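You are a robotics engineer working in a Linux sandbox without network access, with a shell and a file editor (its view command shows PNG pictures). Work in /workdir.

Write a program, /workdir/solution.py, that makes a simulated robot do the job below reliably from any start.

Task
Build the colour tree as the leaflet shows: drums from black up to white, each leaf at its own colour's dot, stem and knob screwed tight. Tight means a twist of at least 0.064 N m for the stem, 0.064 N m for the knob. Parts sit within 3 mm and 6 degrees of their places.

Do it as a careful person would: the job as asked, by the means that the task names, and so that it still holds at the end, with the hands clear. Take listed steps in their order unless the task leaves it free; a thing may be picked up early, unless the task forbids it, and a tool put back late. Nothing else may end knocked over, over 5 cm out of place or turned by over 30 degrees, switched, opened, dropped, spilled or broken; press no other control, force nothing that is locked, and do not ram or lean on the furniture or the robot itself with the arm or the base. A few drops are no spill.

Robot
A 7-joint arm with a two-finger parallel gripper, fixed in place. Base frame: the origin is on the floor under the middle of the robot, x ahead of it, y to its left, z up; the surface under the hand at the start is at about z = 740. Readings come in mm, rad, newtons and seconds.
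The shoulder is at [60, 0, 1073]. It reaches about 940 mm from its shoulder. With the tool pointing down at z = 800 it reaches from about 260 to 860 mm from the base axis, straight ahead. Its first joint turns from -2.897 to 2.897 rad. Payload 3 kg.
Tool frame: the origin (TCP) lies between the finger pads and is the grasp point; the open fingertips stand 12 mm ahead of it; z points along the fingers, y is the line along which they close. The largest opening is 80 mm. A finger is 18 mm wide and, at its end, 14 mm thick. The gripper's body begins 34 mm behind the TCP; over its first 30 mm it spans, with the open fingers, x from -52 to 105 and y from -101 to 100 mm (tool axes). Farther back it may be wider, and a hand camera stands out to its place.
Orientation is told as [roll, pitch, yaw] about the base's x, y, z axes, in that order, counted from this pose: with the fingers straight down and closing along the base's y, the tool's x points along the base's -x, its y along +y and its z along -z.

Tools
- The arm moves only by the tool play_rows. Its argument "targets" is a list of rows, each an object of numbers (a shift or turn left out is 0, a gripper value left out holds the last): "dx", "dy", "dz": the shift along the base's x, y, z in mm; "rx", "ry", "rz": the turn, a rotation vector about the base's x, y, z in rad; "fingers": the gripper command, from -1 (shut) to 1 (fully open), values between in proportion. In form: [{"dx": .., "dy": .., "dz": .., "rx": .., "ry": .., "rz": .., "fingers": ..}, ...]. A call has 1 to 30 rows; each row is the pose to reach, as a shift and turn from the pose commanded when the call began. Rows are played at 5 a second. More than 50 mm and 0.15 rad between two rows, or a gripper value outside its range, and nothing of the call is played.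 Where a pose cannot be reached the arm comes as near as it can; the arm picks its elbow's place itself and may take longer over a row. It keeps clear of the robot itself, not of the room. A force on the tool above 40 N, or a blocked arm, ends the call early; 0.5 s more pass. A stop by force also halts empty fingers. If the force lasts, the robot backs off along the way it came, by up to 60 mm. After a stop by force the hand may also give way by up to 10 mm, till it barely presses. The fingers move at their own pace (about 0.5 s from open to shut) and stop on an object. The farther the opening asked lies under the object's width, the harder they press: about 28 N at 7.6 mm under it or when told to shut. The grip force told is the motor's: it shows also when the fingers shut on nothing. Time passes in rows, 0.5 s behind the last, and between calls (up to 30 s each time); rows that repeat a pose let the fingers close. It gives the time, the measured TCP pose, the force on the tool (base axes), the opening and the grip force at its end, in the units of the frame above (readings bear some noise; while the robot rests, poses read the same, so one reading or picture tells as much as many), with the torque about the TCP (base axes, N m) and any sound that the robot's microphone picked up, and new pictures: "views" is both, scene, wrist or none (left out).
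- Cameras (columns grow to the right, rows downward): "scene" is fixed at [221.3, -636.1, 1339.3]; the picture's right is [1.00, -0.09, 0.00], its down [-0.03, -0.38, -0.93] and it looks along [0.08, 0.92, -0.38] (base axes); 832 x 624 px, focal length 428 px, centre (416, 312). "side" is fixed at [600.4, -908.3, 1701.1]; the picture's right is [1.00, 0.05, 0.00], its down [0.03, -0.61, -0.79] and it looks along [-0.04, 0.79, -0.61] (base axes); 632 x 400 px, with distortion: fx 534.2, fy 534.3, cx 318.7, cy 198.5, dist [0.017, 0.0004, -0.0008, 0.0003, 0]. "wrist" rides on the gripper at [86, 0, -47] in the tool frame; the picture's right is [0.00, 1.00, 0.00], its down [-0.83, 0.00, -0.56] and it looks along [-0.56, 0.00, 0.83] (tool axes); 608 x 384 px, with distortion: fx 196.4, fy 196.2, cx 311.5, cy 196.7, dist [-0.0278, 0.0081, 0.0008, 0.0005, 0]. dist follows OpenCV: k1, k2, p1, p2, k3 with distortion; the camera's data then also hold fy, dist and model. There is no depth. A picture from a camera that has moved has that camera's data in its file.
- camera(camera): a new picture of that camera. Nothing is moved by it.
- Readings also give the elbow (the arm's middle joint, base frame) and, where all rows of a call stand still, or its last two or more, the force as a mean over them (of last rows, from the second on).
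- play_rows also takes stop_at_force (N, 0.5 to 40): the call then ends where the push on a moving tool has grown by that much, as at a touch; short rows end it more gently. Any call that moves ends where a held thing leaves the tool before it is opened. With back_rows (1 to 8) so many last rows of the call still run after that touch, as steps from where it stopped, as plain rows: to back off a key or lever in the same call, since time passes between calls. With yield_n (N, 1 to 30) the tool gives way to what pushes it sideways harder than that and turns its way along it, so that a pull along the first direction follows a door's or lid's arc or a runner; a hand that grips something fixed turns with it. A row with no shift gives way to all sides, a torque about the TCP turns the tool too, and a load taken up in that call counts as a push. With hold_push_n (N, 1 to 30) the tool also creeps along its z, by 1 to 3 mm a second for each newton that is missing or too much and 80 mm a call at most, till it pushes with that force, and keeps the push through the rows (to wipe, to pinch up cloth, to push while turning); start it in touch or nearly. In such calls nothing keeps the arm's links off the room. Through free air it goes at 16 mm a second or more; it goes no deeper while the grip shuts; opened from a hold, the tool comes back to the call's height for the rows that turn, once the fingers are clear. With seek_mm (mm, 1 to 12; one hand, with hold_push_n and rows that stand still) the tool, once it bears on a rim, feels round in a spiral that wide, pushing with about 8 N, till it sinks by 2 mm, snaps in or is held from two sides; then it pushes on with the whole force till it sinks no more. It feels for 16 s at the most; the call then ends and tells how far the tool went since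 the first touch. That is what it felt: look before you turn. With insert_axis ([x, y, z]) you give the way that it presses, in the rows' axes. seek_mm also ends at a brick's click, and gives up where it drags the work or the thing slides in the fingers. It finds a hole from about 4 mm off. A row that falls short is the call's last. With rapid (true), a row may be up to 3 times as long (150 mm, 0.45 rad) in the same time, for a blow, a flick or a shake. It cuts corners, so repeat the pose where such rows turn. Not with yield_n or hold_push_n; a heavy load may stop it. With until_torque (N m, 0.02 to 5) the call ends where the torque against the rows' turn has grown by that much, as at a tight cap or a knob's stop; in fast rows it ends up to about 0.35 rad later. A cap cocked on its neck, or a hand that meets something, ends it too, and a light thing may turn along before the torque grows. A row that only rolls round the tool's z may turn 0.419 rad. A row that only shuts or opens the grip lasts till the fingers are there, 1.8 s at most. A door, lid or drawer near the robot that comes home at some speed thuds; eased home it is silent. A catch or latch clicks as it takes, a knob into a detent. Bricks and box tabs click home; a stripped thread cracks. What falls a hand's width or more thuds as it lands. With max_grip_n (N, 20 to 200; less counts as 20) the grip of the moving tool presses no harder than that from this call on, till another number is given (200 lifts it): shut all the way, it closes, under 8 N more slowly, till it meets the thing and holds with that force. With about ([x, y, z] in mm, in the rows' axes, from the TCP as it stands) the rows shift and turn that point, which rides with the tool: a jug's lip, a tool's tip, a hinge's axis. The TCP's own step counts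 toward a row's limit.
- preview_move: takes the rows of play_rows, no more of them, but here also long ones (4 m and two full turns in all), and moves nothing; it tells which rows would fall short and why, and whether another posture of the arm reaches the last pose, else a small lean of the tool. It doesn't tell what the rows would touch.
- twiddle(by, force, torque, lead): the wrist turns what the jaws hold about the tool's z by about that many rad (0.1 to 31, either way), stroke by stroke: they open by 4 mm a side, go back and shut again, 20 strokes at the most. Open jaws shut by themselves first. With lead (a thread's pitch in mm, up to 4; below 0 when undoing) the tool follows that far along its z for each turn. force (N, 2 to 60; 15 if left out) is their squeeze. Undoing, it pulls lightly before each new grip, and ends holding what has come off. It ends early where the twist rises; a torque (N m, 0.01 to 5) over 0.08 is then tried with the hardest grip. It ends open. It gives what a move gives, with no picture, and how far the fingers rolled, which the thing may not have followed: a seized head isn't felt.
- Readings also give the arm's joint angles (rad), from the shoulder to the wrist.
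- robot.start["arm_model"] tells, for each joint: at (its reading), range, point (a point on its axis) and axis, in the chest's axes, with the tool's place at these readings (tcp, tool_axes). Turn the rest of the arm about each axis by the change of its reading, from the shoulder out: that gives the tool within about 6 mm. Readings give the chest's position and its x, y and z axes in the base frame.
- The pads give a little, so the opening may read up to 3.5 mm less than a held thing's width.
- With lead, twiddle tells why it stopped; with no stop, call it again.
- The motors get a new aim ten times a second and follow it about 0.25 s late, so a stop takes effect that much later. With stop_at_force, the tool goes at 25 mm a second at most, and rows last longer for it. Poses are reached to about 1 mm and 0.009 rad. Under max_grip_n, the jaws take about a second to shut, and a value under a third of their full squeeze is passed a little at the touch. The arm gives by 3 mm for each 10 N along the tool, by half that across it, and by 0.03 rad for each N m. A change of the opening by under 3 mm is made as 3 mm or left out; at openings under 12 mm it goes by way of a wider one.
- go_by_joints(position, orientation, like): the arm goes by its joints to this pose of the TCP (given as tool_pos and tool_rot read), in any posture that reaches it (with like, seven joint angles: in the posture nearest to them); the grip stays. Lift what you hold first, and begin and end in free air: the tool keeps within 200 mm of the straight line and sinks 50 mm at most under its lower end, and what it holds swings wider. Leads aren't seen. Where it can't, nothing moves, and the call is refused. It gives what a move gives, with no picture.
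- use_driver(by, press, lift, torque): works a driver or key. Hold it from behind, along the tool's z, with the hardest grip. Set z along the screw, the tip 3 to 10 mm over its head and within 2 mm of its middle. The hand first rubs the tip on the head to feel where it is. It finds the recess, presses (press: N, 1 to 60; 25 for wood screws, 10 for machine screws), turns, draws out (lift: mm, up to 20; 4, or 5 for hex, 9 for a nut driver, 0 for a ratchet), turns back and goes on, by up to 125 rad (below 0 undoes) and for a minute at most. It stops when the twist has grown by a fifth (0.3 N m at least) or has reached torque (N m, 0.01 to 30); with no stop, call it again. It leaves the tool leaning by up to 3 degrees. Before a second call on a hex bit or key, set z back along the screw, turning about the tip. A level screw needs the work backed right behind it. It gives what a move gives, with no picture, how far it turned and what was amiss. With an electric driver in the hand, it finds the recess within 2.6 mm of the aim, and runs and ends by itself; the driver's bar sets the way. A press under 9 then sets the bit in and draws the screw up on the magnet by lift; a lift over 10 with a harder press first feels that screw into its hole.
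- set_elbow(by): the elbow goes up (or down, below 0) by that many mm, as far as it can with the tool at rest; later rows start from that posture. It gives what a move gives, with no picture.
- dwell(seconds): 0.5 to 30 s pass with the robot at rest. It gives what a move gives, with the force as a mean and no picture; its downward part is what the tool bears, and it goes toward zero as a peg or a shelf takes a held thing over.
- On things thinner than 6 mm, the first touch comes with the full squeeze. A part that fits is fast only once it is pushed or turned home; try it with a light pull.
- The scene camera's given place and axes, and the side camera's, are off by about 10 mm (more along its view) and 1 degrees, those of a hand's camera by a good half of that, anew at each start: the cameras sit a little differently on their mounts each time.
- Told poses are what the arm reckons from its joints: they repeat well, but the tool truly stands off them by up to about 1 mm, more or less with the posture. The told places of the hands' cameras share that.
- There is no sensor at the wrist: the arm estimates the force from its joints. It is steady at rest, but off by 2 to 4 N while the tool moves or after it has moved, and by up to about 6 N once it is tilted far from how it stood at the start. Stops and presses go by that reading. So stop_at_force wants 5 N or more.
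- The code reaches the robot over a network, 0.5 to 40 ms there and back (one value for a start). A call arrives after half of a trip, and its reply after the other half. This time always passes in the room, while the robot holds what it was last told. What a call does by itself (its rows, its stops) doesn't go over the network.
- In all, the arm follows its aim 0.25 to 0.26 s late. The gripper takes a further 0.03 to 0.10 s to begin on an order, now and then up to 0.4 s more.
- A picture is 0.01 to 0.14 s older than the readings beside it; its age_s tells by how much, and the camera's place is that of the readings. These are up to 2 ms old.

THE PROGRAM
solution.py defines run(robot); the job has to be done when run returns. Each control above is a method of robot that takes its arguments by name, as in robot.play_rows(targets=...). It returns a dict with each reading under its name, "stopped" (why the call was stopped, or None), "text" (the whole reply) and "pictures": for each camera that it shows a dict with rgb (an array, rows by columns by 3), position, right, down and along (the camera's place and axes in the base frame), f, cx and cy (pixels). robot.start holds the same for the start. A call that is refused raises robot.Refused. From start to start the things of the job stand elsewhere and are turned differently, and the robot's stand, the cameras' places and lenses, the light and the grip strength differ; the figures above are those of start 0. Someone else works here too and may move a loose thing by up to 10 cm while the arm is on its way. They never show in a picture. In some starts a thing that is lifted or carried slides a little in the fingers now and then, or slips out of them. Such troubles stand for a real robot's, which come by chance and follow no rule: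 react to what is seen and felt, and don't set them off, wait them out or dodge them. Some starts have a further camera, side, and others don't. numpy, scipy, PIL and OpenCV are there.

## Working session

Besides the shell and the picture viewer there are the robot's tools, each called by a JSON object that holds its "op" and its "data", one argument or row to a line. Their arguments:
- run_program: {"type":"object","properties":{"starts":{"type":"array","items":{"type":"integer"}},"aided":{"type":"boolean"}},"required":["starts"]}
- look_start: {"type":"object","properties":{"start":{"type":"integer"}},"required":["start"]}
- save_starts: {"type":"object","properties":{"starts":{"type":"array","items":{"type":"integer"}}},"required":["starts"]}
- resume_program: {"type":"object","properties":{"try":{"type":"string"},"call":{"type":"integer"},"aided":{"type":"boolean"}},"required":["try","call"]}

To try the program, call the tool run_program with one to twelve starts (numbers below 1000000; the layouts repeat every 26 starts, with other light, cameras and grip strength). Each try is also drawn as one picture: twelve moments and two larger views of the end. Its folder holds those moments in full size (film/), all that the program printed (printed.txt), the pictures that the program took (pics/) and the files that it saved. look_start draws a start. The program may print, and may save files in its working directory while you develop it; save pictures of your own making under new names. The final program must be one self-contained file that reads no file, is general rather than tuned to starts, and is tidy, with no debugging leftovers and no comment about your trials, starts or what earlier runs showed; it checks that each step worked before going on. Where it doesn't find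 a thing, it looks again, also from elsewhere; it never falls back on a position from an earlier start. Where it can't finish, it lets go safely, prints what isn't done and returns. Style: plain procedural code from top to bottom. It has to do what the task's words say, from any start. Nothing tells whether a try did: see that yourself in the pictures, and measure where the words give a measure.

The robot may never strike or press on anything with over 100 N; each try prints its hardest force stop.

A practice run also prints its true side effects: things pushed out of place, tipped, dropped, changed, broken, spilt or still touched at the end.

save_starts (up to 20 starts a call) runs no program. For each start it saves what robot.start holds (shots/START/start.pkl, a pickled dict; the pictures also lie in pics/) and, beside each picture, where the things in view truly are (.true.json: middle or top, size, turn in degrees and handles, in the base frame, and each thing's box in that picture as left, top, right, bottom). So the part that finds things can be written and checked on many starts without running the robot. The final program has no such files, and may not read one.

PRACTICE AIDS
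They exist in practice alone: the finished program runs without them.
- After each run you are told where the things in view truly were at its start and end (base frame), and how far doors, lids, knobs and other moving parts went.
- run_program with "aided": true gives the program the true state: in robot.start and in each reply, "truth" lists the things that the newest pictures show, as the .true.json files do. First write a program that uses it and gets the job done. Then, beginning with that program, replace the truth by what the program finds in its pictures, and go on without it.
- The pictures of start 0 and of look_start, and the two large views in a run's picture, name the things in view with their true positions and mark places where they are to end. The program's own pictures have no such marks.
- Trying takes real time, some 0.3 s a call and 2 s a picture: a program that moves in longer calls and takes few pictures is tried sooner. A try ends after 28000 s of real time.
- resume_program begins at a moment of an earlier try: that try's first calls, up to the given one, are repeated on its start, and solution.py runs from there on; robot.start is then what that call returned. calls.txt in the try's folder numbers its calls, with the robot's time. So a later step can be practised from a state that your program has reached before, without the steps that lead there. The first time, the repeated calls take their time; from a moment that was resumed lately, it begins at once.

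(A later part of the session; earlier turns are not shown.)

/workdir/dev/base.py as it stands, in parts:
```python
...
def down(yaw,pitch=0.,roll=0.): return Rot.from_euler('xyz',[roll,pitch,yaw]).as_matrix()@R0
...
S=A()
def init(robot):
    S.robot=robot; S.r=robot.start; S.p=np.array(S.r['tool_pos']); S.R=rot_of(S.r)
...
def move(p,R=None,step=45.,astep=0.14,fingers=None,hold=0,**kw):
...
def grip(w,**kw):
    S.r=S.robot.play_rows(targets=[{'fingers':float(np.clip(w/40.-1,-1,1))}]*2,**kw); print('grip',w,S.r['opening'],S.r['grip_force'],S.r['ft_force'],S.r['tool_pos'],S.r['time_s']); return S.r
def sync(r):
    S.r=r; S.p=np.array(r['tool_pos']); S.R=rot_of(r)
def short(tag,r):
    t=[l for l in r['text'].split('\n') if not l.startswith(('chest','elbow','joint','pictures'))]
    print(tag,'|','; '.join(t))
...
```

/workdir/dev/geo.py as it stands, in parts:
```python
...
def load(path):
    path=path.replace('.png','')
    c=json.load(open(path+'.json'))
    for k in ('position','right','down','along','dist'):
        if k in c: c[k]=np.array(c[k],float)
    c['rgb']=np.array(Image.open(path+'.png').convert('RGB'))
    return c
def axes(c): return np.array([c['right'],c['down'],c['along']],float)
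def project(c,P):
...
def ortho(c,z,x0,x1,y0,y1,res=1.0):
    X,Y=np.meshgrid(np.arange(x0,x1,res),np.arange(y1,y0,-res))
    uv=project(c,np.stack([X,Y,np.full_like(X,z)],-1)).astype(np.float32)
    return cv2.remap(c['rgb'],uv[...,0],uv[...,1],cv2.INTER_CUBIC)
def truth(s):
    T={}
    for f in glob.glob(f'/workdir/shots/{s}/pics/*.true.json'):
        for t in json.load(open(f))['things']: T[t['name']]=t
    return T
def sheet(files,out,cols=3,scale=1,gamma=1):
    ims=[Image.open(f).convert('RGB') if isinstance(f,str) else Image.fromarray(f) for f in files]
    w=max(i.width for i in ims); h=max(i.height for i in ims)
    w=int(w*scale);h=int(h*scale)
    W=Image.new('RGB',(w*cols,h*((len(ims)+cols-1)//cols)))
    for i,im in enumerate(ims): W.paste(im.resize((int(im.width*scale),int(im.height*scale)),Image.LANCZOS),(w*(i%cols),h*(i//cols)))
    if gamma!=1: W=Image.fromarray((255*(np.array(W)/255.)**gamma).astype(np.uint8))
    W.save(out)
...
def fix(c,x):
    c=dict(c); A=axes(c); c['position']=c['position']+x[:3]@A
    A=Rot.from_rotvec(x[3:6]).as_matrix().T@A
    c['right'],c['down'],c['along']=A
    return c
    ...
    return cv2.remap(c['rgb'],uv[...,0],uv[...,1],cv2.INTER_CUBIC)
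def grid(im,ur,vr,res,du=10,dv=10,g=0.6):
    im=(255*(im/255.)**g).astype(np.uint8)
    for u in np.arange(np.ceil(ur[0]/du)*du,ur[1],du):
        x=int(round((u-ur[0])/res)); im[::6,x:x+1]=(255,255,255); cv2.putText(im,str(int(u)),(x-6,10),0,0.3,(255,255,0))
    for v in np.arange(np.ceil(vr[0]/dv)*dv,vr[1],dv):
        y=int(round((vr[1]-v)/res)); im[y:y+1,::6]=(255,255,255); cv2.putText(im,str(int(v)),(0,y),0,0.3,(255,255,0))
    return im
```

View /workdir/v/a.png

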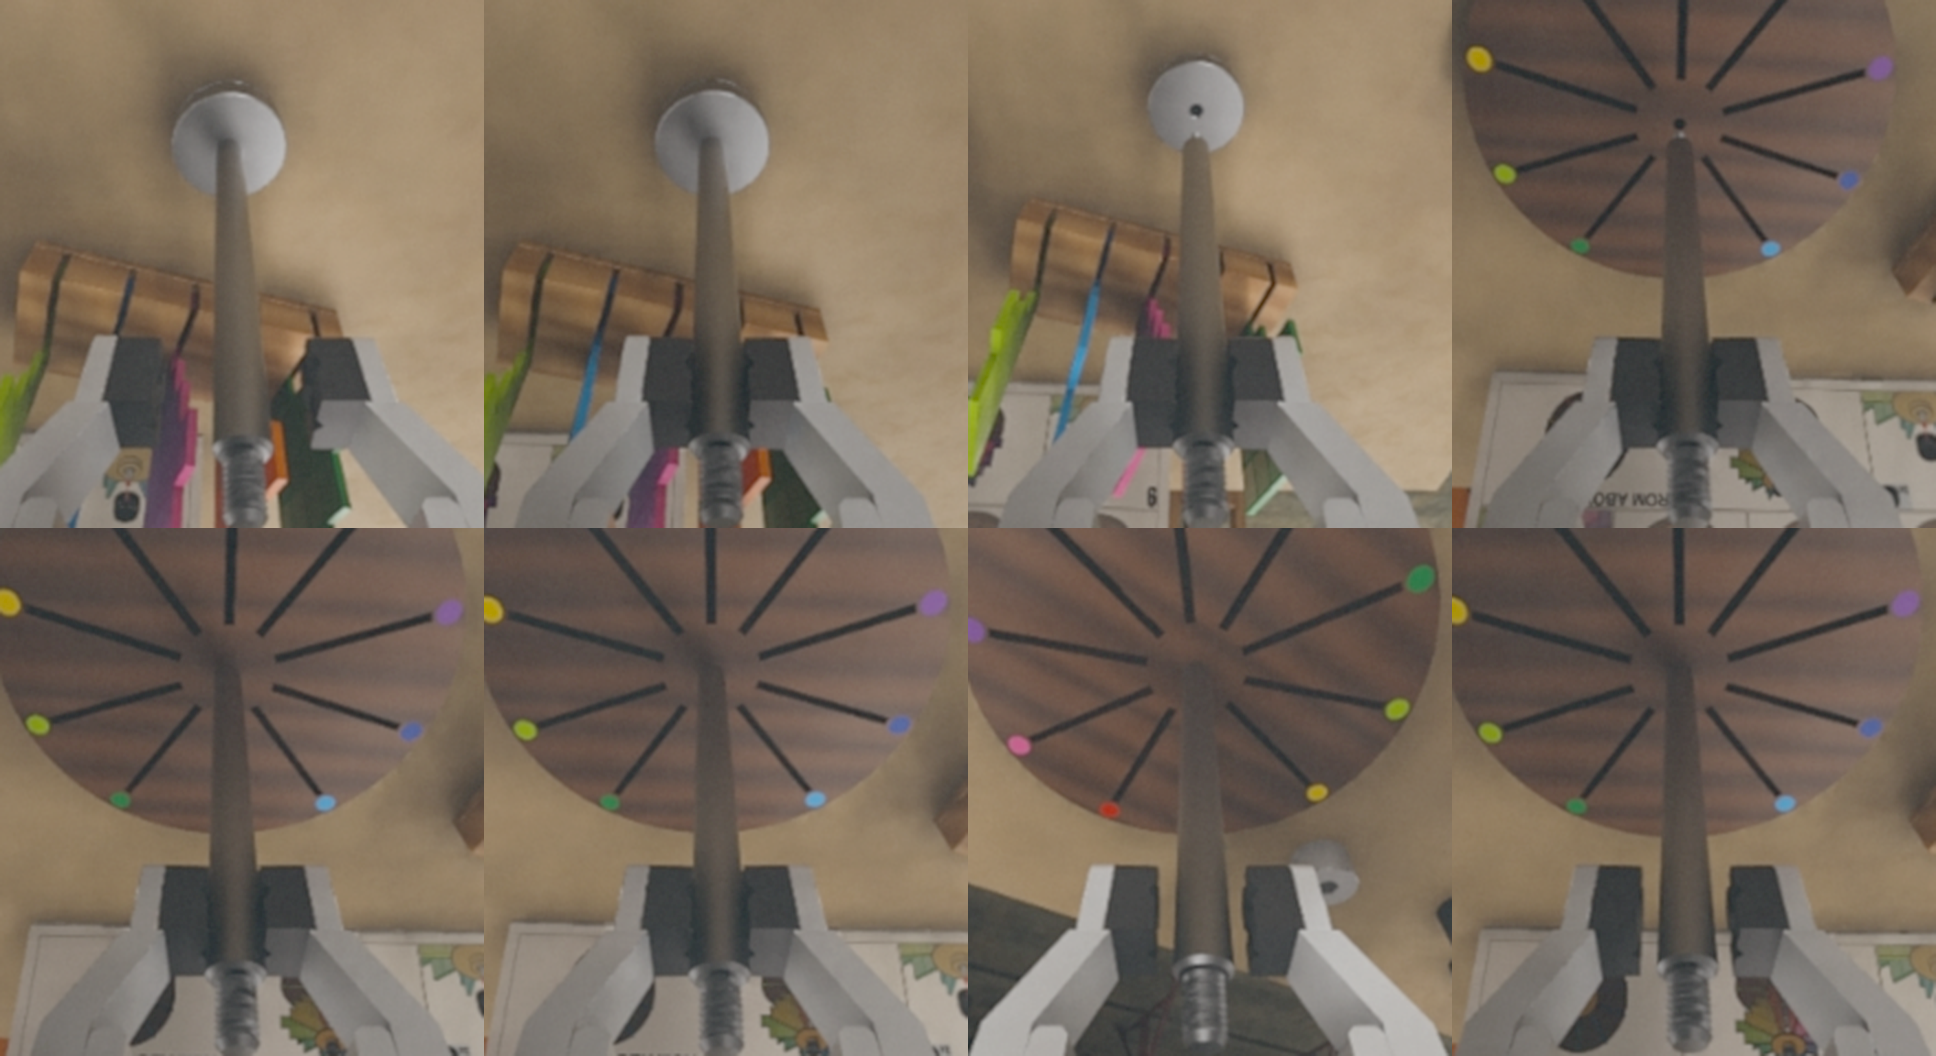

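View /workdir/v/b.png

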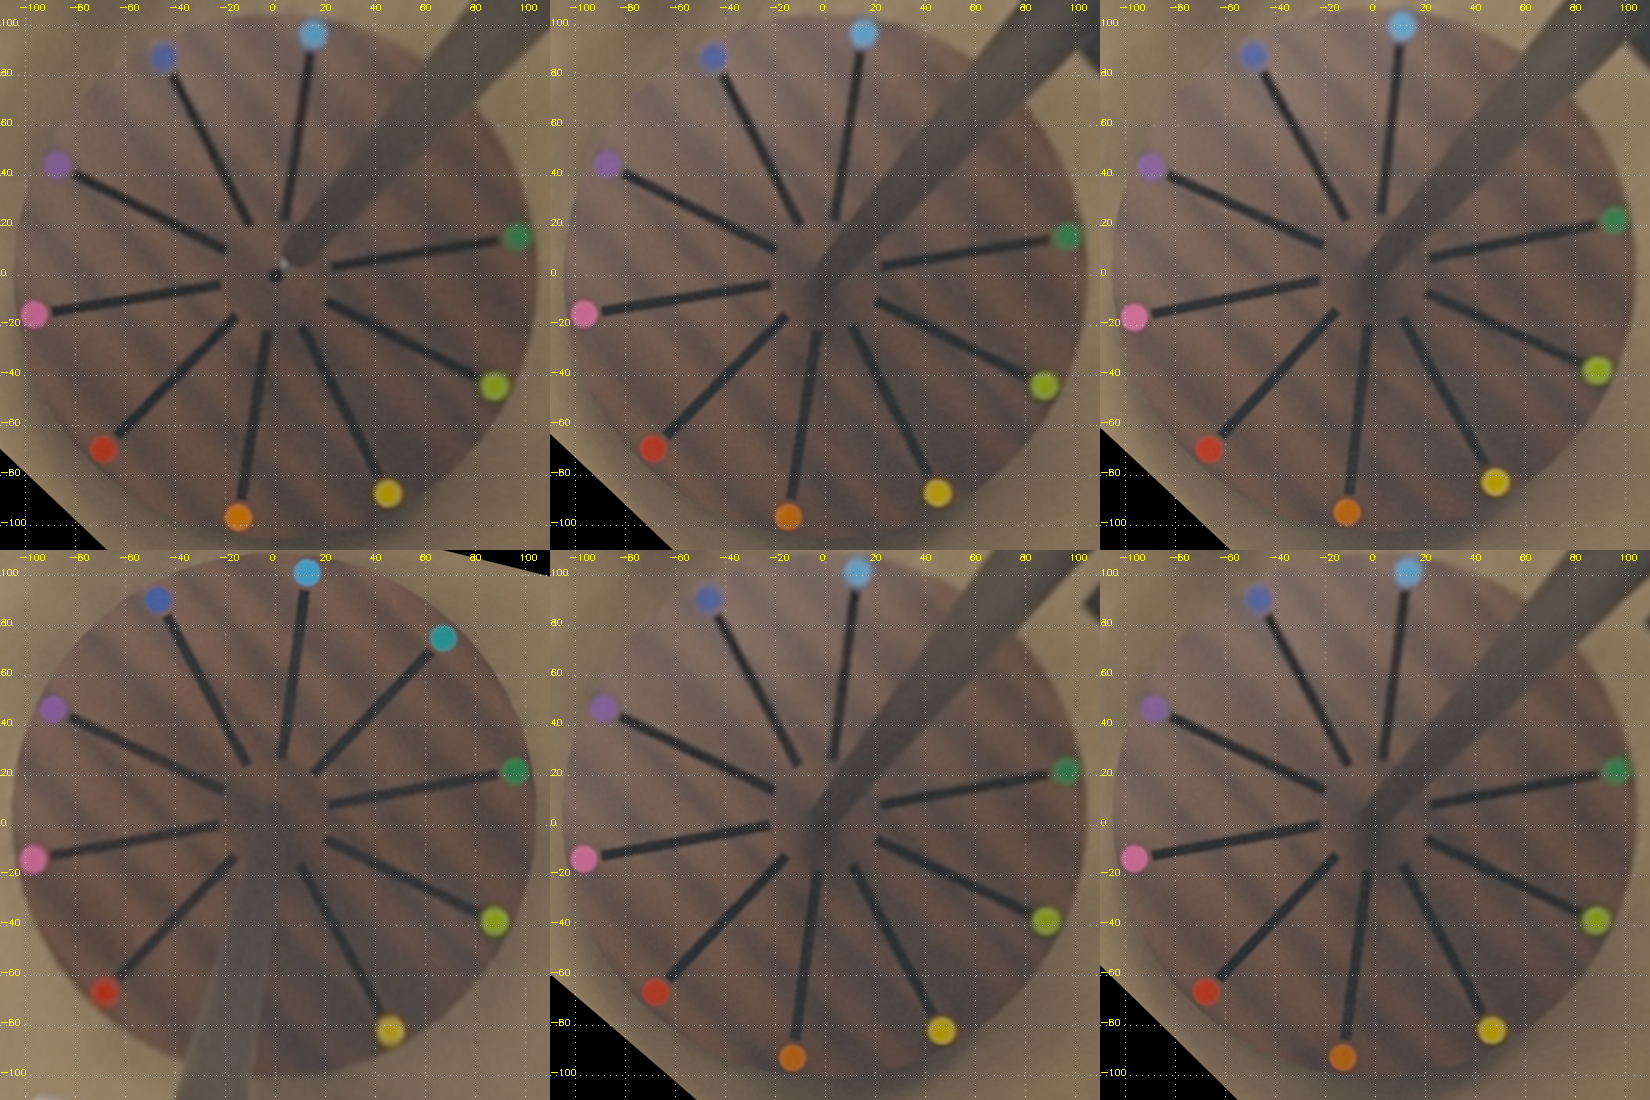

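```bash
cd /workdir; python3 - <<'EOF'
import re
g=open('dev/geo.py').read()
keep=g[g.index('def axes'):g.index('def truth')]+g[g.index('def fix'):g.index('def grid')]
import numpy as np
open('dev/vis0.py','w').write(keep+f"\nCAL=np.array({np.load('dev/cal_s0.npy').tolist()})\n"+'''
def spot(c,p,r):
    res=0.4; p=np.array(p,float)
    for it in range(4):
        im=ortho(c,p[2],p[0]-10,p[0]+10.01,p[1]-10.01,p[1]+10,res).astype(float)
        X,Y=np.meshgrid(np.arange(-10,10.01,res),np.arange(10,-10.01,-res)); d=np.hypot(X,Y)
        inner=np.median(im[d<r*0.6],0); outer=np.median(im[(d>r+1.2)&(d<r+2.5)],0)
        dist=np.linalg.norm(im-inner,axis=2)/(1e-3+np.linalg.norm(inner-outer)); w=1-dist
        w=np.clip((w-0.35)/0.3,0,1)*(d<r+1.5+2*(it==0))+1e-9
        p[:2]+=[(w*X).sum()/w.sum(),(w*Y).sum()/w.sum()]
    return p[:2],np.sqrt(w.sum()*res*res/np.pi),np.linalg.norm(inner-outer)
def base_fit(c,B,a):
    from scipy.optimize import least_squares
    c=fix(c,CAL); o=[]
    for k in range(10):
        b=a+np.radians(36*k); p,r,con=spot(c,[B[0]+97.9*np.cos(b),B[1]+97.9*np.sin(b),763.5],5.3)
        if 4.6<r<5.7 and con>30: o.append((k,*p))
    o=np.array(o)
    if len(o)<3: print('base unseen'); return B,a
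    s=least_squares(lambda x:np.r_[x[0]+97.9*np.cos(x[2]+np.radians(36*o[:,0]))-o[:,1],x[1]+97.9*np.sin(x[2]+np.radians(36*o[:,0]))-o[:,2]],[*B,a],loss='cauchy',f_scale=0.3)
    print('base',np.round(s.x,4),len(o),np.round(np.median(abs(s.fun)),2))
    return s.x[:2],s.x[2]
''')
EOF
cat > dev/e4.py <<'EOF'
def wrap(a): return (a+np.pi)%(2*np.pi)-np.pi
def run(robot):
    init(robot)
    T={t['name']:t for t in robot.start['truth']} if isinstance(robot.start['truth'],list) else None
    st=np.array([334.7,451.2]); B=np.array([558.2,274.5]); a=0.16
    R=down(0.8)
    move([*st,960],R,fingers=-0.2)
    move([*st,884],R,hold=2)
    grip(0)
    move([*st,930],R)
    move([*st,1030],R)
    move([*B,1030],R)
    r=move([*B,915],R,hold=2,views='wrist'); B,a=base_fit(r['pictures']['wrist'],B,a)
    move([*B,905],R)
    short('t',move([*B,885],R,step=2,stop_at_force=6))
    for i in range(3):
        r=robot.twiddle(by=31,force=20,torque=0.1,lead=1.0); short('tw',r); sync(r)
        if r['stopped']: break
    move(S.p+[0,0,50]); r=move(S.p,down(0.5),hold=2,views='wrist'); B,a=base_fit(r['pictures']['wrist'],B,a)
    for k,n in enumerate(['black','dark grey','mid grey','pale grey','white']):
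        p=np.array(T[n+' drum']['centre'][:2]); R=down(np.arctan2(p[1],p[0]-60)+(0.8 if k==0 else 0))
        move([*S.p[:2],980]); move([*p,980],R,fingers=0.5); move([*p,764],R,hold=2,views='wrist'); grip(0)
        move([*p,980],R); R=down(0.5); move([*B,980],R); move([*B,945],R,hold=2,views='wrist')
        short('d',move([*B,max(878,787+24*k)],R,step=4,stop_at_force=6))
        short('o',grip(50,views='wrist'))
        r=move([*B,950],R,hold=2,views='wrist');B,a=base_fit(r['pictures']['wrist'],B,a)
    order=['green','teal','light blue','dark blue','purple','pink','red','orange','yellow','lime']
    for n in ['purple','lime','pink','red']:
        t=T[n+' colour leaf']; y=np.radians(t['yaw']); u=np.array([np.cos(y),np.sin(y)])
        p=np.array(t['centre'][:2])+u*(34-t['size'][0]/2); R=down(y+np.pi)
        move([*S.p[:2],1000]); move([*p,1000],R,fingers=-0.55); move([*p,905],R,hold=2,views='wrist'); move([*p,874],R,hold=2); grip(0,views='wrist')
        move([*p,910],R,step=10); move([*p,1050],R,views='wrist',hold=2)
        b=a+np.radians(36*order.index(n)); v=np.array([np.cos(b),np.sin(b)]); R=down(b+np.pi)
        move([*(B+75*v),1050],R); r=move([*(B+62*v),905],R,hold=2,views='both'); B,a=base_fit(r['pictures']['wrist'],B,a)
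        b=a+np.radians(36*order.index(n)); v=np.array([np.cos(b),np.sin(b)]); R=down(b+np.pi)
        move([*(B+57*v),897],R,hold=2,views='wrist')
        short('ins',move([*(B+57*v),872],R,step=2,stop_at_force=5,views='wrist'))
        grip(14); r=move(S.p+[0,0,60],hold=2,views='both'); B,a=base_fit(r['pictures']['wrist'],B,a)
    print(np.round(B,2),a)
    for t in r['truth']: print(t)
EOF
cat dev/base.py dev/vis0.py dev/e4.py > solution.py
```

```text
(no output)
```

{"op": "run_program", "data": {
  "starts": [0],
  "aided": true
}}

```text
start 0: the program ran to its end; ended at 288 s after 115 calls; force stops 0; side effects: none; picture: runs/007_start0/film.png
truly, at the start (base frame, mm): red colour leaf middle [773.0, 121.0, 813.0], turned -143.0 degrees; orange colour leaf middle [426.0, 558.0, 813.0], turned -152.0 degrees; yellow colour leaf middle [819.0, 60.0, 813.0], turned -143.0 degrees; lime colour leaf middle [480.0, 458.0, 813.0], turned -152.0 degrees; green colour leaf middle [408.0, 592.0, 813.0], turned -152.0 degrees; teal colour leaf middle [803.0, 95.0, 813.0], turned -143.0 degrees; light blue colour leaf middle [462.0, 491.0, 813.0], turned -152.0 degrees; dark blue colour leaf middle [842.0, 30.0, 813.0], turned -143.0 degrees; purple colour leaf middle [750.0, 151.0, 813.0], turned -143.0 degrees; pink colour leaf middle [444.0, 525.0, 813.0], turned -152.0 degrees; black drum middle [708.0, 22.0, 752.0], turned 30.0 degrees; dark grey drum middle [358.0, 266.0, 752.0], turned 98.0 degrees; mid grey drum middle [198.0, 544.0, 752.0], turned 73.0 degrees; pale grey drum middle [604.0, 108.0, 752.0], turned -38.0 degrees; white drum middle [214.0, 369.0, 752.0], turned -86.0 degrees; crown disc middle [930.0, -105.0, 747.0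], turned 153.0 degrees
truly, at the end (base frame, mm): red colour leaf middle [513.0, 229.0, 829.0], turned -134.0 degrees; orange colour leaf middle [426.0, 558.0, 813.0], turned -152.0 degrees; yellow colour leaf middle [819.0, 60.0, 813.0], turned -143.0 degrees; lime colour leaf middle [670.0, 332.0, 761.0], turned -13.0 degrees; green colour leaf middle [408.0, 592.0, 813.0], turned -152.0 degrees; teal colour leaf middle [803.0, 95.0, 813.0], turned -143.0 degrees; light blue colour leaf middle [462.0, 491.0, 813.0], turned -152.0 degrees; dark blue colour leaf middle [842.0, 30.0, 813.0], turned -143.0 degrees; purple colour leaf middle [500.0, 305.0, 817.0], turned 153.0 degrees; pink colour leaf middle [494.0, 265.0, 829.0], turned -170.0 degrees; black drum middle [559.0, 276.0, 776.0], turned 28.0 degrees; dark grey drum middle [558.0, 276.0, 800.0], turned 101.0 degrees; mid grey drum middle [558.0, 276.0, 824.0], turned 40.0 degrees; pale grey drum middle [559.0, 276.0, 848.0], turned -20.0 degrees; white drum middle [559.0, 276.0, 872.0], turned -122.0 degrees; crown disc middle [930.0, -105.0, 747.0], turned 153.0 degrees
2.4] [0.0, -0.02, -0.12] op 14.4 0.1 q [0.642, 0.068, -0.171, 2.321, 0.014, 0.752, -0.328] None t 288.2
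base [558.1114 274.4634   0.1603] 5 0.11
[558.11 274.46] 0.16034142430496295
{'name': 'red colour leaf', 'centre': [513.0, 229.0, 829.0], 'size': [85.0, 4.0, 133.0], 'yaw': -134.0, 'tilt': 4, 'foot_top_z': [760.0, 898.0]}
{'name': 'orange colour leaf', 'centre': [426.0, 558.0, 813.0], 'size': [85.0, 4.0, 133.0], 'yaw': -152.0, 'tilt': 0, 'foot_top_z': [746.0, 879.0]}
{'name': 'yellow colour leaf', 'centre': [819.0, 60.0, 813.0], 'size': [85.0, 4.0, 133.0], 'yaw': -143.0, 'tilt': 0, 'foot_top_z': [746.0, 879.0]}
{'name': 'lime colour leaf', 'centre': [670.0, 332.0, 761.0], 'size': [85.0, 4.0, 133.0], 'yaw': -13.0, 'tilt': 102, 'foot_top_z': [737.0, 784.0]}
{'name': 'green colour leaf', 'centre': [408.0, 592.0, 813.0], 'size': [85.0, 4.0, 133.0], 'yaw': -152.0, 'tilt': 0, 'foot_top_z': [746.0, 879.0]}
{'name': 'teal colour leaf', 'centre': [803.0, 95.0, 813.0], 'size': [68.0, 4.0, 133.0], 'yaw': -143.0, 'tilt': 0, 'foot_top_z': [746.0, 879.0]}
{'name': 'light blue colour leaf', 'centre': [462.0, 491.0, 813.0], 'size': [85.0, 4.0, 133.0], 'yaw': -152.0, 'tilt': 0, 'foot_top_z': [746.0, 879.0]}
{'name': 'dark blue colour leaf', 'centre': [842.0, 30.0, 813.0], 'size': [85.0, 4.0, 133.0], 'yaw': -143.0, 'tilt': 0, 'foot_top_z': [746.0, 879.0]}
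{'name': 'purple colour leaf', 'centre': [500.0, 305.0, 817.0], 'size': [85.0, 4.0, 133.0], 'yaw': 153.0, 'tilt': 0, 'foot_top_z': [750.0, 883.0]}
{'name': 'pink colour leaf', 'centre': [494.0, 265.0, 829.0], 'size': [85.0, 4.0, 133.0], 'yaw': -170.0, 'tilt': 4, 'foot_top_z': [759.0, 899.0]}
{'name': 'black drum', 'centre': [559.0, 276.0, 776.0], 'size': [40.0, 38.0, 24.0], 'yaw': 28.0, 'tilt': 0, 'foot_top_z': [764.0, 788.0]}
{'name': 'dark grey drum', 'centre': [558.0, 276.0, 800.0], 'size': [40.0, 38.0, 24.0], 'yaw': 101.0, 'tilt': 0, 'foot_top_z': [788.0, 812.0]}
{'name': 'mid grey drum', 'centre': [558.0, 276.0, 824.0], 'size': [40.0, 38.0, 24.0], 'yaw': 40.0, 'tilt': 0, 'foot_top_z': [812.0, 836.0]}
{'name': 'pale grey drum', 'centre': [559.0, 276.0, 848.0], 'size': [40.0, 38.0, 24.0], 'yaw': -20.0, 'tilt': 0, 'foot_top_z': [836.0, 860.0]}
{'name': 'white drum', 'centre': [559.0, 276.0, 872.0], 'size': [40.0, 38.0, 24.0], 'yaw': -122.0, 'tilt': 0, 'foot_top_z': [860.0, 884.0]}
{'name': 'crown disc', 'centre': [930.0, -105.0, 747.0], 'size': [72.0, 68.0, 14.0], 'yaw': 153.0, 'tilt': 0, 'foot_top_z': [740.0, 754.0]}
```

```bash
cd /workdir; grep -v '^move.*None t' runs/007*/printed.txt | cut -c1-330; ls runs/007*/pics/*.png | xargs -n1 basename | tr '\n' ' '
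```

```text
grip 0 11.4 28.0 [-0.2, -0.8, -1.5] [334.5, 451.7, 884.3] 5.8
base [558.2593 274.4933   0.1605] 9 0.13
move [558.3 274.5 885. ] err [-0.8  0.3  7.6] [ 0.001  0.001 -0.001] F [-1.7, 0.9, -2.2] [-0.08, -0.13, 0.05] op 11.4 28.0 q [0.529, 0.314, -0.024, 2.152, 0.014, 0.675, -0.307] stopped in row 8: the force on the tool changed by as much as was asked; the commanded pose now lies on the row's line, as far along as the tool got t 14
t | time_s: 14.4; tool_pos: [557.5, 274.8, 892.6]; tool_rot: [0.002, 0.0, 0.799]; ft_force: [-1.7, 0.9, -2.2]; wrist_torque: [-0.08, -0.13, 0.05]; opening: 11.4; grip_force: 28.0; stopped in row 8: the force on the tool changed by as much as was asked; the commanded pose now lies on the row's line, as far along as the tool got
tw | time_s: 74.1; tool_pos: [558.5, 276.1, 889.0]; tool_rot: [-0.004, -0.005, -1.824]; ft_force: [-2.3, 0.0, -2.0]; mean force: [-2.21, 0.07, -1.79]; wrist_torque: [0.09, -0.25, 0.0]; opening: 19.8; grip_force: 0.0; fingers rolled: 18.326; strokes: 7
tw | time_s: 115.0; tool_pos: [558.4, 275.6, 887.6]; tool_rot: [0.0, 0.007, 0.825]; ft_force: [-0.9, 0.3, -0.3]; mean force: [-0.99, 0.35, -0.36]; wrist_torque: [-0.06, -0.08, -0.03]; opening: 19.8; grip_force: 0.1; fingers rolled: 6.353; strokes: 5; stopped: the twist at the wrist rose to the torque asked for
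base [558.0545 274.2972   0.1625] 10 0.12
grip 0 39.1 28.2 [0.6, -0.1, -0.6] [708.1, 21.8, 764.0] 123.6
d | time_s: 132.2; tool_pos: [557.7, 274.8, 878.4]; tool_rot: [0.001, -0.002, 0.499]; ft_force: [-1.9, 2.5, -1.5]; wrist_torque: [0.13, 0.0, 0.05]; opening: 38.8; grip_force: 27.8
grip 50 49.8 0.1 [-1.2, -0.1, -1.8] [557.6, 274.7, 878.3] 133.3
o | time_s: 133.3; tool_pos: [557.6, 274.7, 878.3]; tool_rot: [0.001, -0.002, 0.499]; ft_force: [-1.2, -0.1, -1.8]; mean force: [-1.36, 0.26, -1.74]; wrist_torque: [0.07, 0.06, 0.07]; opening: 49.8; grip_force: 0.1
base [558.2997 274.4759   0.1631] 10 0.07
grip 0 39.1 28.2 [-0.6, 0.5, -1.5] [357.7, 266.3, 763.6] 140.3
d | time_s: 148.7; tool_pos: [558.1, 275.0, 878.4]; tool_rot: [0.002, -0.003, 0.501]; ft_force: [-0.2, 2.0, -1.7]; wrist_torque: [-0.04, 0.13, 0.07]; opening: 39.1; grip_force: 28.5
grip 50 50.2 0.1 [-0.2, 1.0, -1.6] [558.0, 274.7, 878.2] 149.8
o | time_s: 149.8; tool_pos: [558.0, 274.7, 878.2]; tool_rot: [0.002, -0.003, 0.501]; ft_force: [-0.2, 1.0, -1.6]; mean force: [-0.31, 1.12, -1.64]; wrist_torque: [-0.04, 0.13, 0.07]; opening: 50.2; grip_force: 0.1
base [558.0331 274.3023   0.1627] 10 0.1
grip 0 37.6 27.6 [0.1, -0.2, -1.9] [198.4, 544.1, 764.3] 159.1
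move [558.  274.3 878. ] err [ 0.3 -0.6 44.7] [ 0.001 -0.002 -0.001] F [-0.8, 0.9, -0.3] [-0.06, -0.08, 0.01] op 37.6 28.1 q [0.654, 0.262, -0.154, 2.143, 0.058, 0.738, -0.038] stopped in row 8: the force on the tool changed by as much as was asked; the commanded pose now lies on the row's line, as far along as the tool got t 16
d | time_s: 167.9; tool_pos: [558.3, 273.7, 922.7]; tool_rot: [0.0, -0.002, 0.499]; ft_force: [-0.8, 0.9, -0.3]; wrist_torque: [-0.06, -0.08, 0.01]; opening: 37.6; grip_force: 28.1; stopped in row 8: the force on the tool changed by as much as was asked; the commanded pose now lies on the row's line, as far along as the tool got
grip 50 49.8 0.0 [-1.0, 1.1, -0.6] [558.2, 273.7, 922.6] 169.1
o | time_s: 169.1; tool_pos: [558.2, 273.7, 922.6]; tool_rot: [0.0, -0.002, 0.499]; ft_force: [-1.0, 1.1, -0.6]; mean force: [-0.96, 1.0, -0.61]; wrist_torque: [-0.08, -0.09, 0.02]; opening: 49.8; grip_force: 0.0
base [558.0181 274.2096   0.1629] 10 0.1
grip 0 39.1 28.3 [-0.4, 2.3, -2.0] [603.7, 108.6, 763.4] 175.5
d | time_s: 183.6; tool_pos: [558.4, 274.9, 877.3]; tool_rot: [-0.002, 0.002, 0.497]; ft_force: [0.3, 1.4, -2.3]; wrist_torque: [-0.13, 0.06, 0.08]; opening: 39.1; grip_force: 28.1
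grip 50 50.2 0.0 [0.5, 1.2, -2.1] [558.5, 274.9, 877.3] 184.6
o | time_s: 184.6; tool_pos: [558.5, 274.9, 877.3]; tool_rot: [-0.002, 0.002, 0.497]; ft_force: [0.5, 1.2, -2.1]; mean force: [0.5, 1.21, -2.16]; wrist_torque: [-0.14, 0.06, 0.07]; opening: 50.2; grip_force: 0.0
base [558.1873 274.4612   0.1629] 10 0.09
grip 0 38.8 27.6 [-2.1, 1.1, -1.0] [214.1, 369.4, 763.8] 192.0
d | time_s: 201.3; tool_pos: [558.0, 275.7, 883.7]; tool_rot: [0.002, -0.002, 0.501]; ft_force: [0.7, 2.5, 0.5]; wrist_torque: [-0.11, 0.1, 0.08]; opening: 38.8; grip_force: 28.3
grip 50 49.8 0.2 [0.2, 1.6, -1.6] [557.8, 275.1, 882.5] 203.0
o | time_s: 203.0; tool_pos: [557.8, 275.1, 882.5]; tool_rot: [0.002, -0.002, 0.501]; ft_force: [0.2, 1.6, -1.6]; mean force: [0.52, 2.04, -1.02]; wrist_torque: [-0.14, 0.13, 0.05]; opening: 49.8; grip_force: 0.2
base [558.0581 274.4828   0.163 ] 8 0.07
grip 0 3.4 28.0 [-1.7, -0.3, -0.7] [756.5, 155.9, 873.6] 211.2
base [557.9344 274.299    0.1627] 7 0.06
move [507.  299.9 872. ] err [-0.2  1.1  5.6] [0.003 0.002 0.002] F [-1.2, 0.3, -1.2] [0.18, 0.02, 0.0] op 3.4 28.0 q [0.747, 0.279, -0.15, 2.264, 0.079, 0.604, 1.0] stopped in row 12: the force on the tool changed by as much as was asked; the commanded pose now lies on the row's line, as far along as the tool got t 223.9
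ins | time_s: 223.9; tool_pos: [506.8, 301.0, 877.6]; tool_rot: [0.002, 0.003, -0.464]; ft_force: [-1.2, 0.3, -1.2]; wrist_torque: [0.18, 0.02, 0.0]; opening: 3.4; grip_force: 28.0; stopped in row 12: the force on the tool changed by as much as was asked; the commanded pose now lies on the row's line, as far along as the tool go
grip 14 13.7 0.1 [-1.2, 0.0, -1.6] [506.8, 300.9, 877.6] 225.1
base [558.0108 274.0029   0.163 ] 8 0.07
grip 0 3.4 27.8 [-1.7, -0.8, -2.9] [487.7, 461.6, 874.1] 233.2
base [558.0655 274.5691   0.1626] 9 0.05
move [609. 249. 872.] err [ 0.7 -0.2 20.1] [0.004 0.    0.001] F [-0.4, 1.0, -0.8] [-0.07, 0.12, -0.03] op 3.4 28.1 q [0.401, 0.4, 0.024, 2.018, -0.01, 0.723, -2.246] stopped in row 5: the force on the tool changed by as much as was asked; the commanded pose now lies on the row's line, as far along as the tool got t 244.7
ins | time_s: 244.7; tool_pos: [609.7, 248.8, 892.1]; tool_rot: [-0.003, -0.002, 2.677]; ft_force: [-0.4, 1.0, -0.8]; wrist_torque: [-0.07, 0.12, -0.03]; opening: 3.4; grip_force: 28.1; stopped in row 5: the force on the tool changed by as much as was asked; the commanded pose now lies on the row's line, as far along as the tool
grip 14 14.4 0.1 [0.2, 1.1, -2.0] [608.7, 248.8, 892.2] 245.8
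base [558.0652 274.5751   0.1628] 8 0.04
grip 0 3.4 27.8 [-0.8, 0.6, -2.9] [450.5, 529.1, 874.0] 255.8
base [558.0686 274.5984   0.1631] 7 0.05
move [501.8 265.3 872. ] err [-0.7  0.2 20.1] [0.004 0.003 0.001] F [-2.0, -0.1, 0.8] [0.03, -0.13, 0.04] op 3.4 28.0 q [0.742, 0.192, -0.197, 2.347, 0.072, 0.607, 0.325] stopped in row 5: the force on the tool changed by as much as was asked; the commanded pose now lies on the row's line, as far along as the tool got t 265.1
ins | time_s: 265.1; tool_pos: [501.1, 265.5, 892.1]; tool_rot: [0.004, 0.002, 0.164]; ft_force: [-2.0, -0.1, 0.8]; wrist_torque: [0.03, -0.13, 0.04]; opening: 3.4; grip_force: 28.0; stopped in row 5: the force on the tool changed by as much as was asked; the commanded pose now lies on the row's line, as far along as the tool go
grip 14 14.4 0.2 [-1.9, 0.0, 0.2] [501.1, 265.4, 892.1] 266.2
base [557.9355 274.6055   0.1631] 7 0.09
grip 0 3.4 27.6 [-1.3, 0.2, -3.6] [779.7, 126.2, 874.2] 274.6
base [558.0413 274.5792   0.1624] 6 0.09
move [518.  234.1 872. ] err [ 0.3 -0.1 20.1] [-0.001 -0.001  0.   ] F [0.1, 2.2, -1.8] [-0.26, 0.15, -0.03] op 3.4 28.1 q [0.644, 0.19, -0.168, 2.349, 0.052, 0.606, -0.354] stopped in row 5: the force on the tool changed by as much as was asked; the commanded pose now lies on the row's line, as far along as the tool got t 285.7
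ins | time_s: 285.7; tool_pos: [518.3, 234.0, 892.1]; tool_rot: [-0.002, 0.0, 0.791]; ft_force: [0.1, 2.2, -1.8]; wrist_torque: [-0.26, 0.15, -0.03]; opening: 3.4; grip_force: 28.1; stopped in row 5: the force on the tool changed by as much as was asked; the commanded pose now lies on the row's line, as far along as the tool got
grip 14 14.4 0.0 [-0.1, 1.9, -2.2] [518.2, 234.0, 892.0] 286.9
base [558.1114 274.4634   0.1603] 5 0.11
[558.11 274.46] 0.16034142430496295
{'name': 'red colour leaf', 'centre': [513.0, 229.0, 829.0], 'size': [85.0, 4.0, 133.0], 'yaw': -134.0, 'tilt': 4, 'foot_top_z': [760.0, 898.0]}
{'name': 'orange colour leaf', 'centre': [426.0, 558.0, 813.0], 'size': [85.0, 4.0, 133.0], 'yaw': -152.0, 'tilt': 0, 'foot_top_z': [746.0, 879.0]}
{'name': 'yellow colour leaf', 'centre': [819.0, 60.0, 813.0], 'size': [85.0, 4.0, 133.0], 'yaw': -143.0, 'tilt': 0, 'foot_top_z': [746.0, 879.0]}
{'name': 'lime colour leaf', 'centre': [670.0, 332.0, 761.0], 'size': [85.0, 4.0, 133.0], 'yaw': -13.0, 'tilt': 102, 'foot_top_z': [737.0, 784.0]}
{'name': 'green colour leaf', 'centre': [408.0, 592.0, 813.0], 'size': [85.0, 4.0, 133.0], 'yaw': -152.0, 'tilt': 0, 'foot_top_z': [746.0, 879.0]}
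{'name': 'teal colour leaf', 'centre': [803.0, 95.0, 813.0], 'size': [68.0, 4.0, 133.0], 'yaw': -143.0, 'tilt': 0, 'foot_top_z': [746.0, 879.0]}
{'name': 'light blue colour leaf', 'centre': [462.0, 491.0, 813.0], 'size': [85.0, 4.0, 133.0], 'yaw': -152.0, 'tilt': 0, 'foot_top_z': [746.0, 879.0]}
{'name': 'dark blue colour leaf', 'centre': [842.0, 30.0, 813.0], 'size': [85.0, 4.0, 133.0], 'yaw': -143.0, 'tilt': 0, 'foot_top_z': [746.0, 879.0]}
{'name': 'purple colour leaf', 'centre': [500.0, 305.0, 817.0], 'size': [85.0, 4.0, 133.0], 'yaw': 153.0, 'tilt': 0, 'foot_top_z': [750.0, 883.0]}
{'name': 'pink colour leaf', 'centre': [494.0, 265.0, 829.0], 'size': [85.0, 4.0, 133.0], 'yaw': -170.0, 'tilt': 4, 'foot_top_z': [759.0, 899.0]}
{'name': 'black drum', 'centre': [559.0, 276.0, 776.0], 'size': [40.0, 38.0, 24.0], 'yaw': 28.0, 'tilt': 0, 'foot_top_z': [764.0, 788.0]}
{'name': 'dark grey drum', 'centre': [558.0, 276.0, 800.0], 'size': [40.0, 38.0, 24.0], 'yaw': 101.0, 'tilt': 0, 'foot_top_z': [788.0, 812.0]}
{'name': 'mid grey drum', 'centre': [558.0, 276.0, 824.0], 'size': [40.0, 38.0, 24.0], 'yaw': 40.0, 'tilt': 0, 'foot_top_z': [812.0, 836.0]}
{'name': 'pale grey drum', 'centre': [559.0, 276.0, 848.0], 'size': [40.0, 38.0, 24.0], 'yaw': -20.0, 'tilt': 0, 'foot_top_z': [836.0, 860.0]}
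{'name': 'white drum', 'centre': [559.0, 276.0, 872.0], 'size': [40.0, 38.0, 24.0], 'yaw': -122.0, 'tilt': 0, 'foot_top_z': [860.0, 884.0]}
{'name': 'crown disc', 'centre': [930.0, -105.0, 747.0], 'size': [72.0, 68.0, 14.0], 'yaw': 153.0, 'tilt': 0, 'foot_top_z': [740.0, 754.0]}
000_scene.png 000_side.png 000_wrist.png 008_wrist.png 017_wrist.png 020_wrist.png 025_wrist.png 028_wrist.png 029_wrist.png 032_wrist.png 037_wrist.png 040_wrist.png 041_wrist.png 044_wrist.png 049_wrist.png 052_wrist.png 053_wrist.png 056_wrist.png 061_wrist.png 063_wrist.png 064_wrist.png 068_wrist.png 072_wrist.png 075_wrist.png 076_wrist.png 079_wrist.png 082_wrist.png 084_wrist.png 086_scene.png 086_wrist.png 087_wrist.png 088_wrist.png 090_scene.png 090_wrist.png 093_wrist.png 095_wrist.png 097_wrist.png 100_scene.png 100_wrist.png 101_wrist.png 102_wrist.png 104_scene.png 104_wrist.png 107_wrist.png 109_wrist.png 111_wrist.png 114_scene.png 114_wrist.png 115_wrist.png 116_wrist.png 118_scene.png 118_wrist.png 121_wrist.png 123_wrist.png 125_wrist.png 127_scene.png 127_wrist.png 128_wrist.png 129_wrist.png 131_scene.png 131_wrist.png 
```

```bash
cd /workdir; python3 -c "
import sys; sys.path.insert(0,'dev')
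from geo import *
def L(n): return np.array(Image.open(f'runs/007_start0/pics/{n:03d}_wrist.png').convert('RGB'))[70:340,250:390].copy()
sheet([L(n) for n in (79,82,84,87,88,101,102,115,116,128,129,131)],'v/a.png',6,2.3,0.6)
def L(n): return np.array(Image.open(f'runs/007_start0/pics/{n:03d}_wrist.png').convert('RGB'))[100:340,210:430].copy()
sheet([L(n) for n in (20,25,28,29,37,49,52,72)],'v/b.png',4,2.0,0.6)
"
```

```text
(no output)
```

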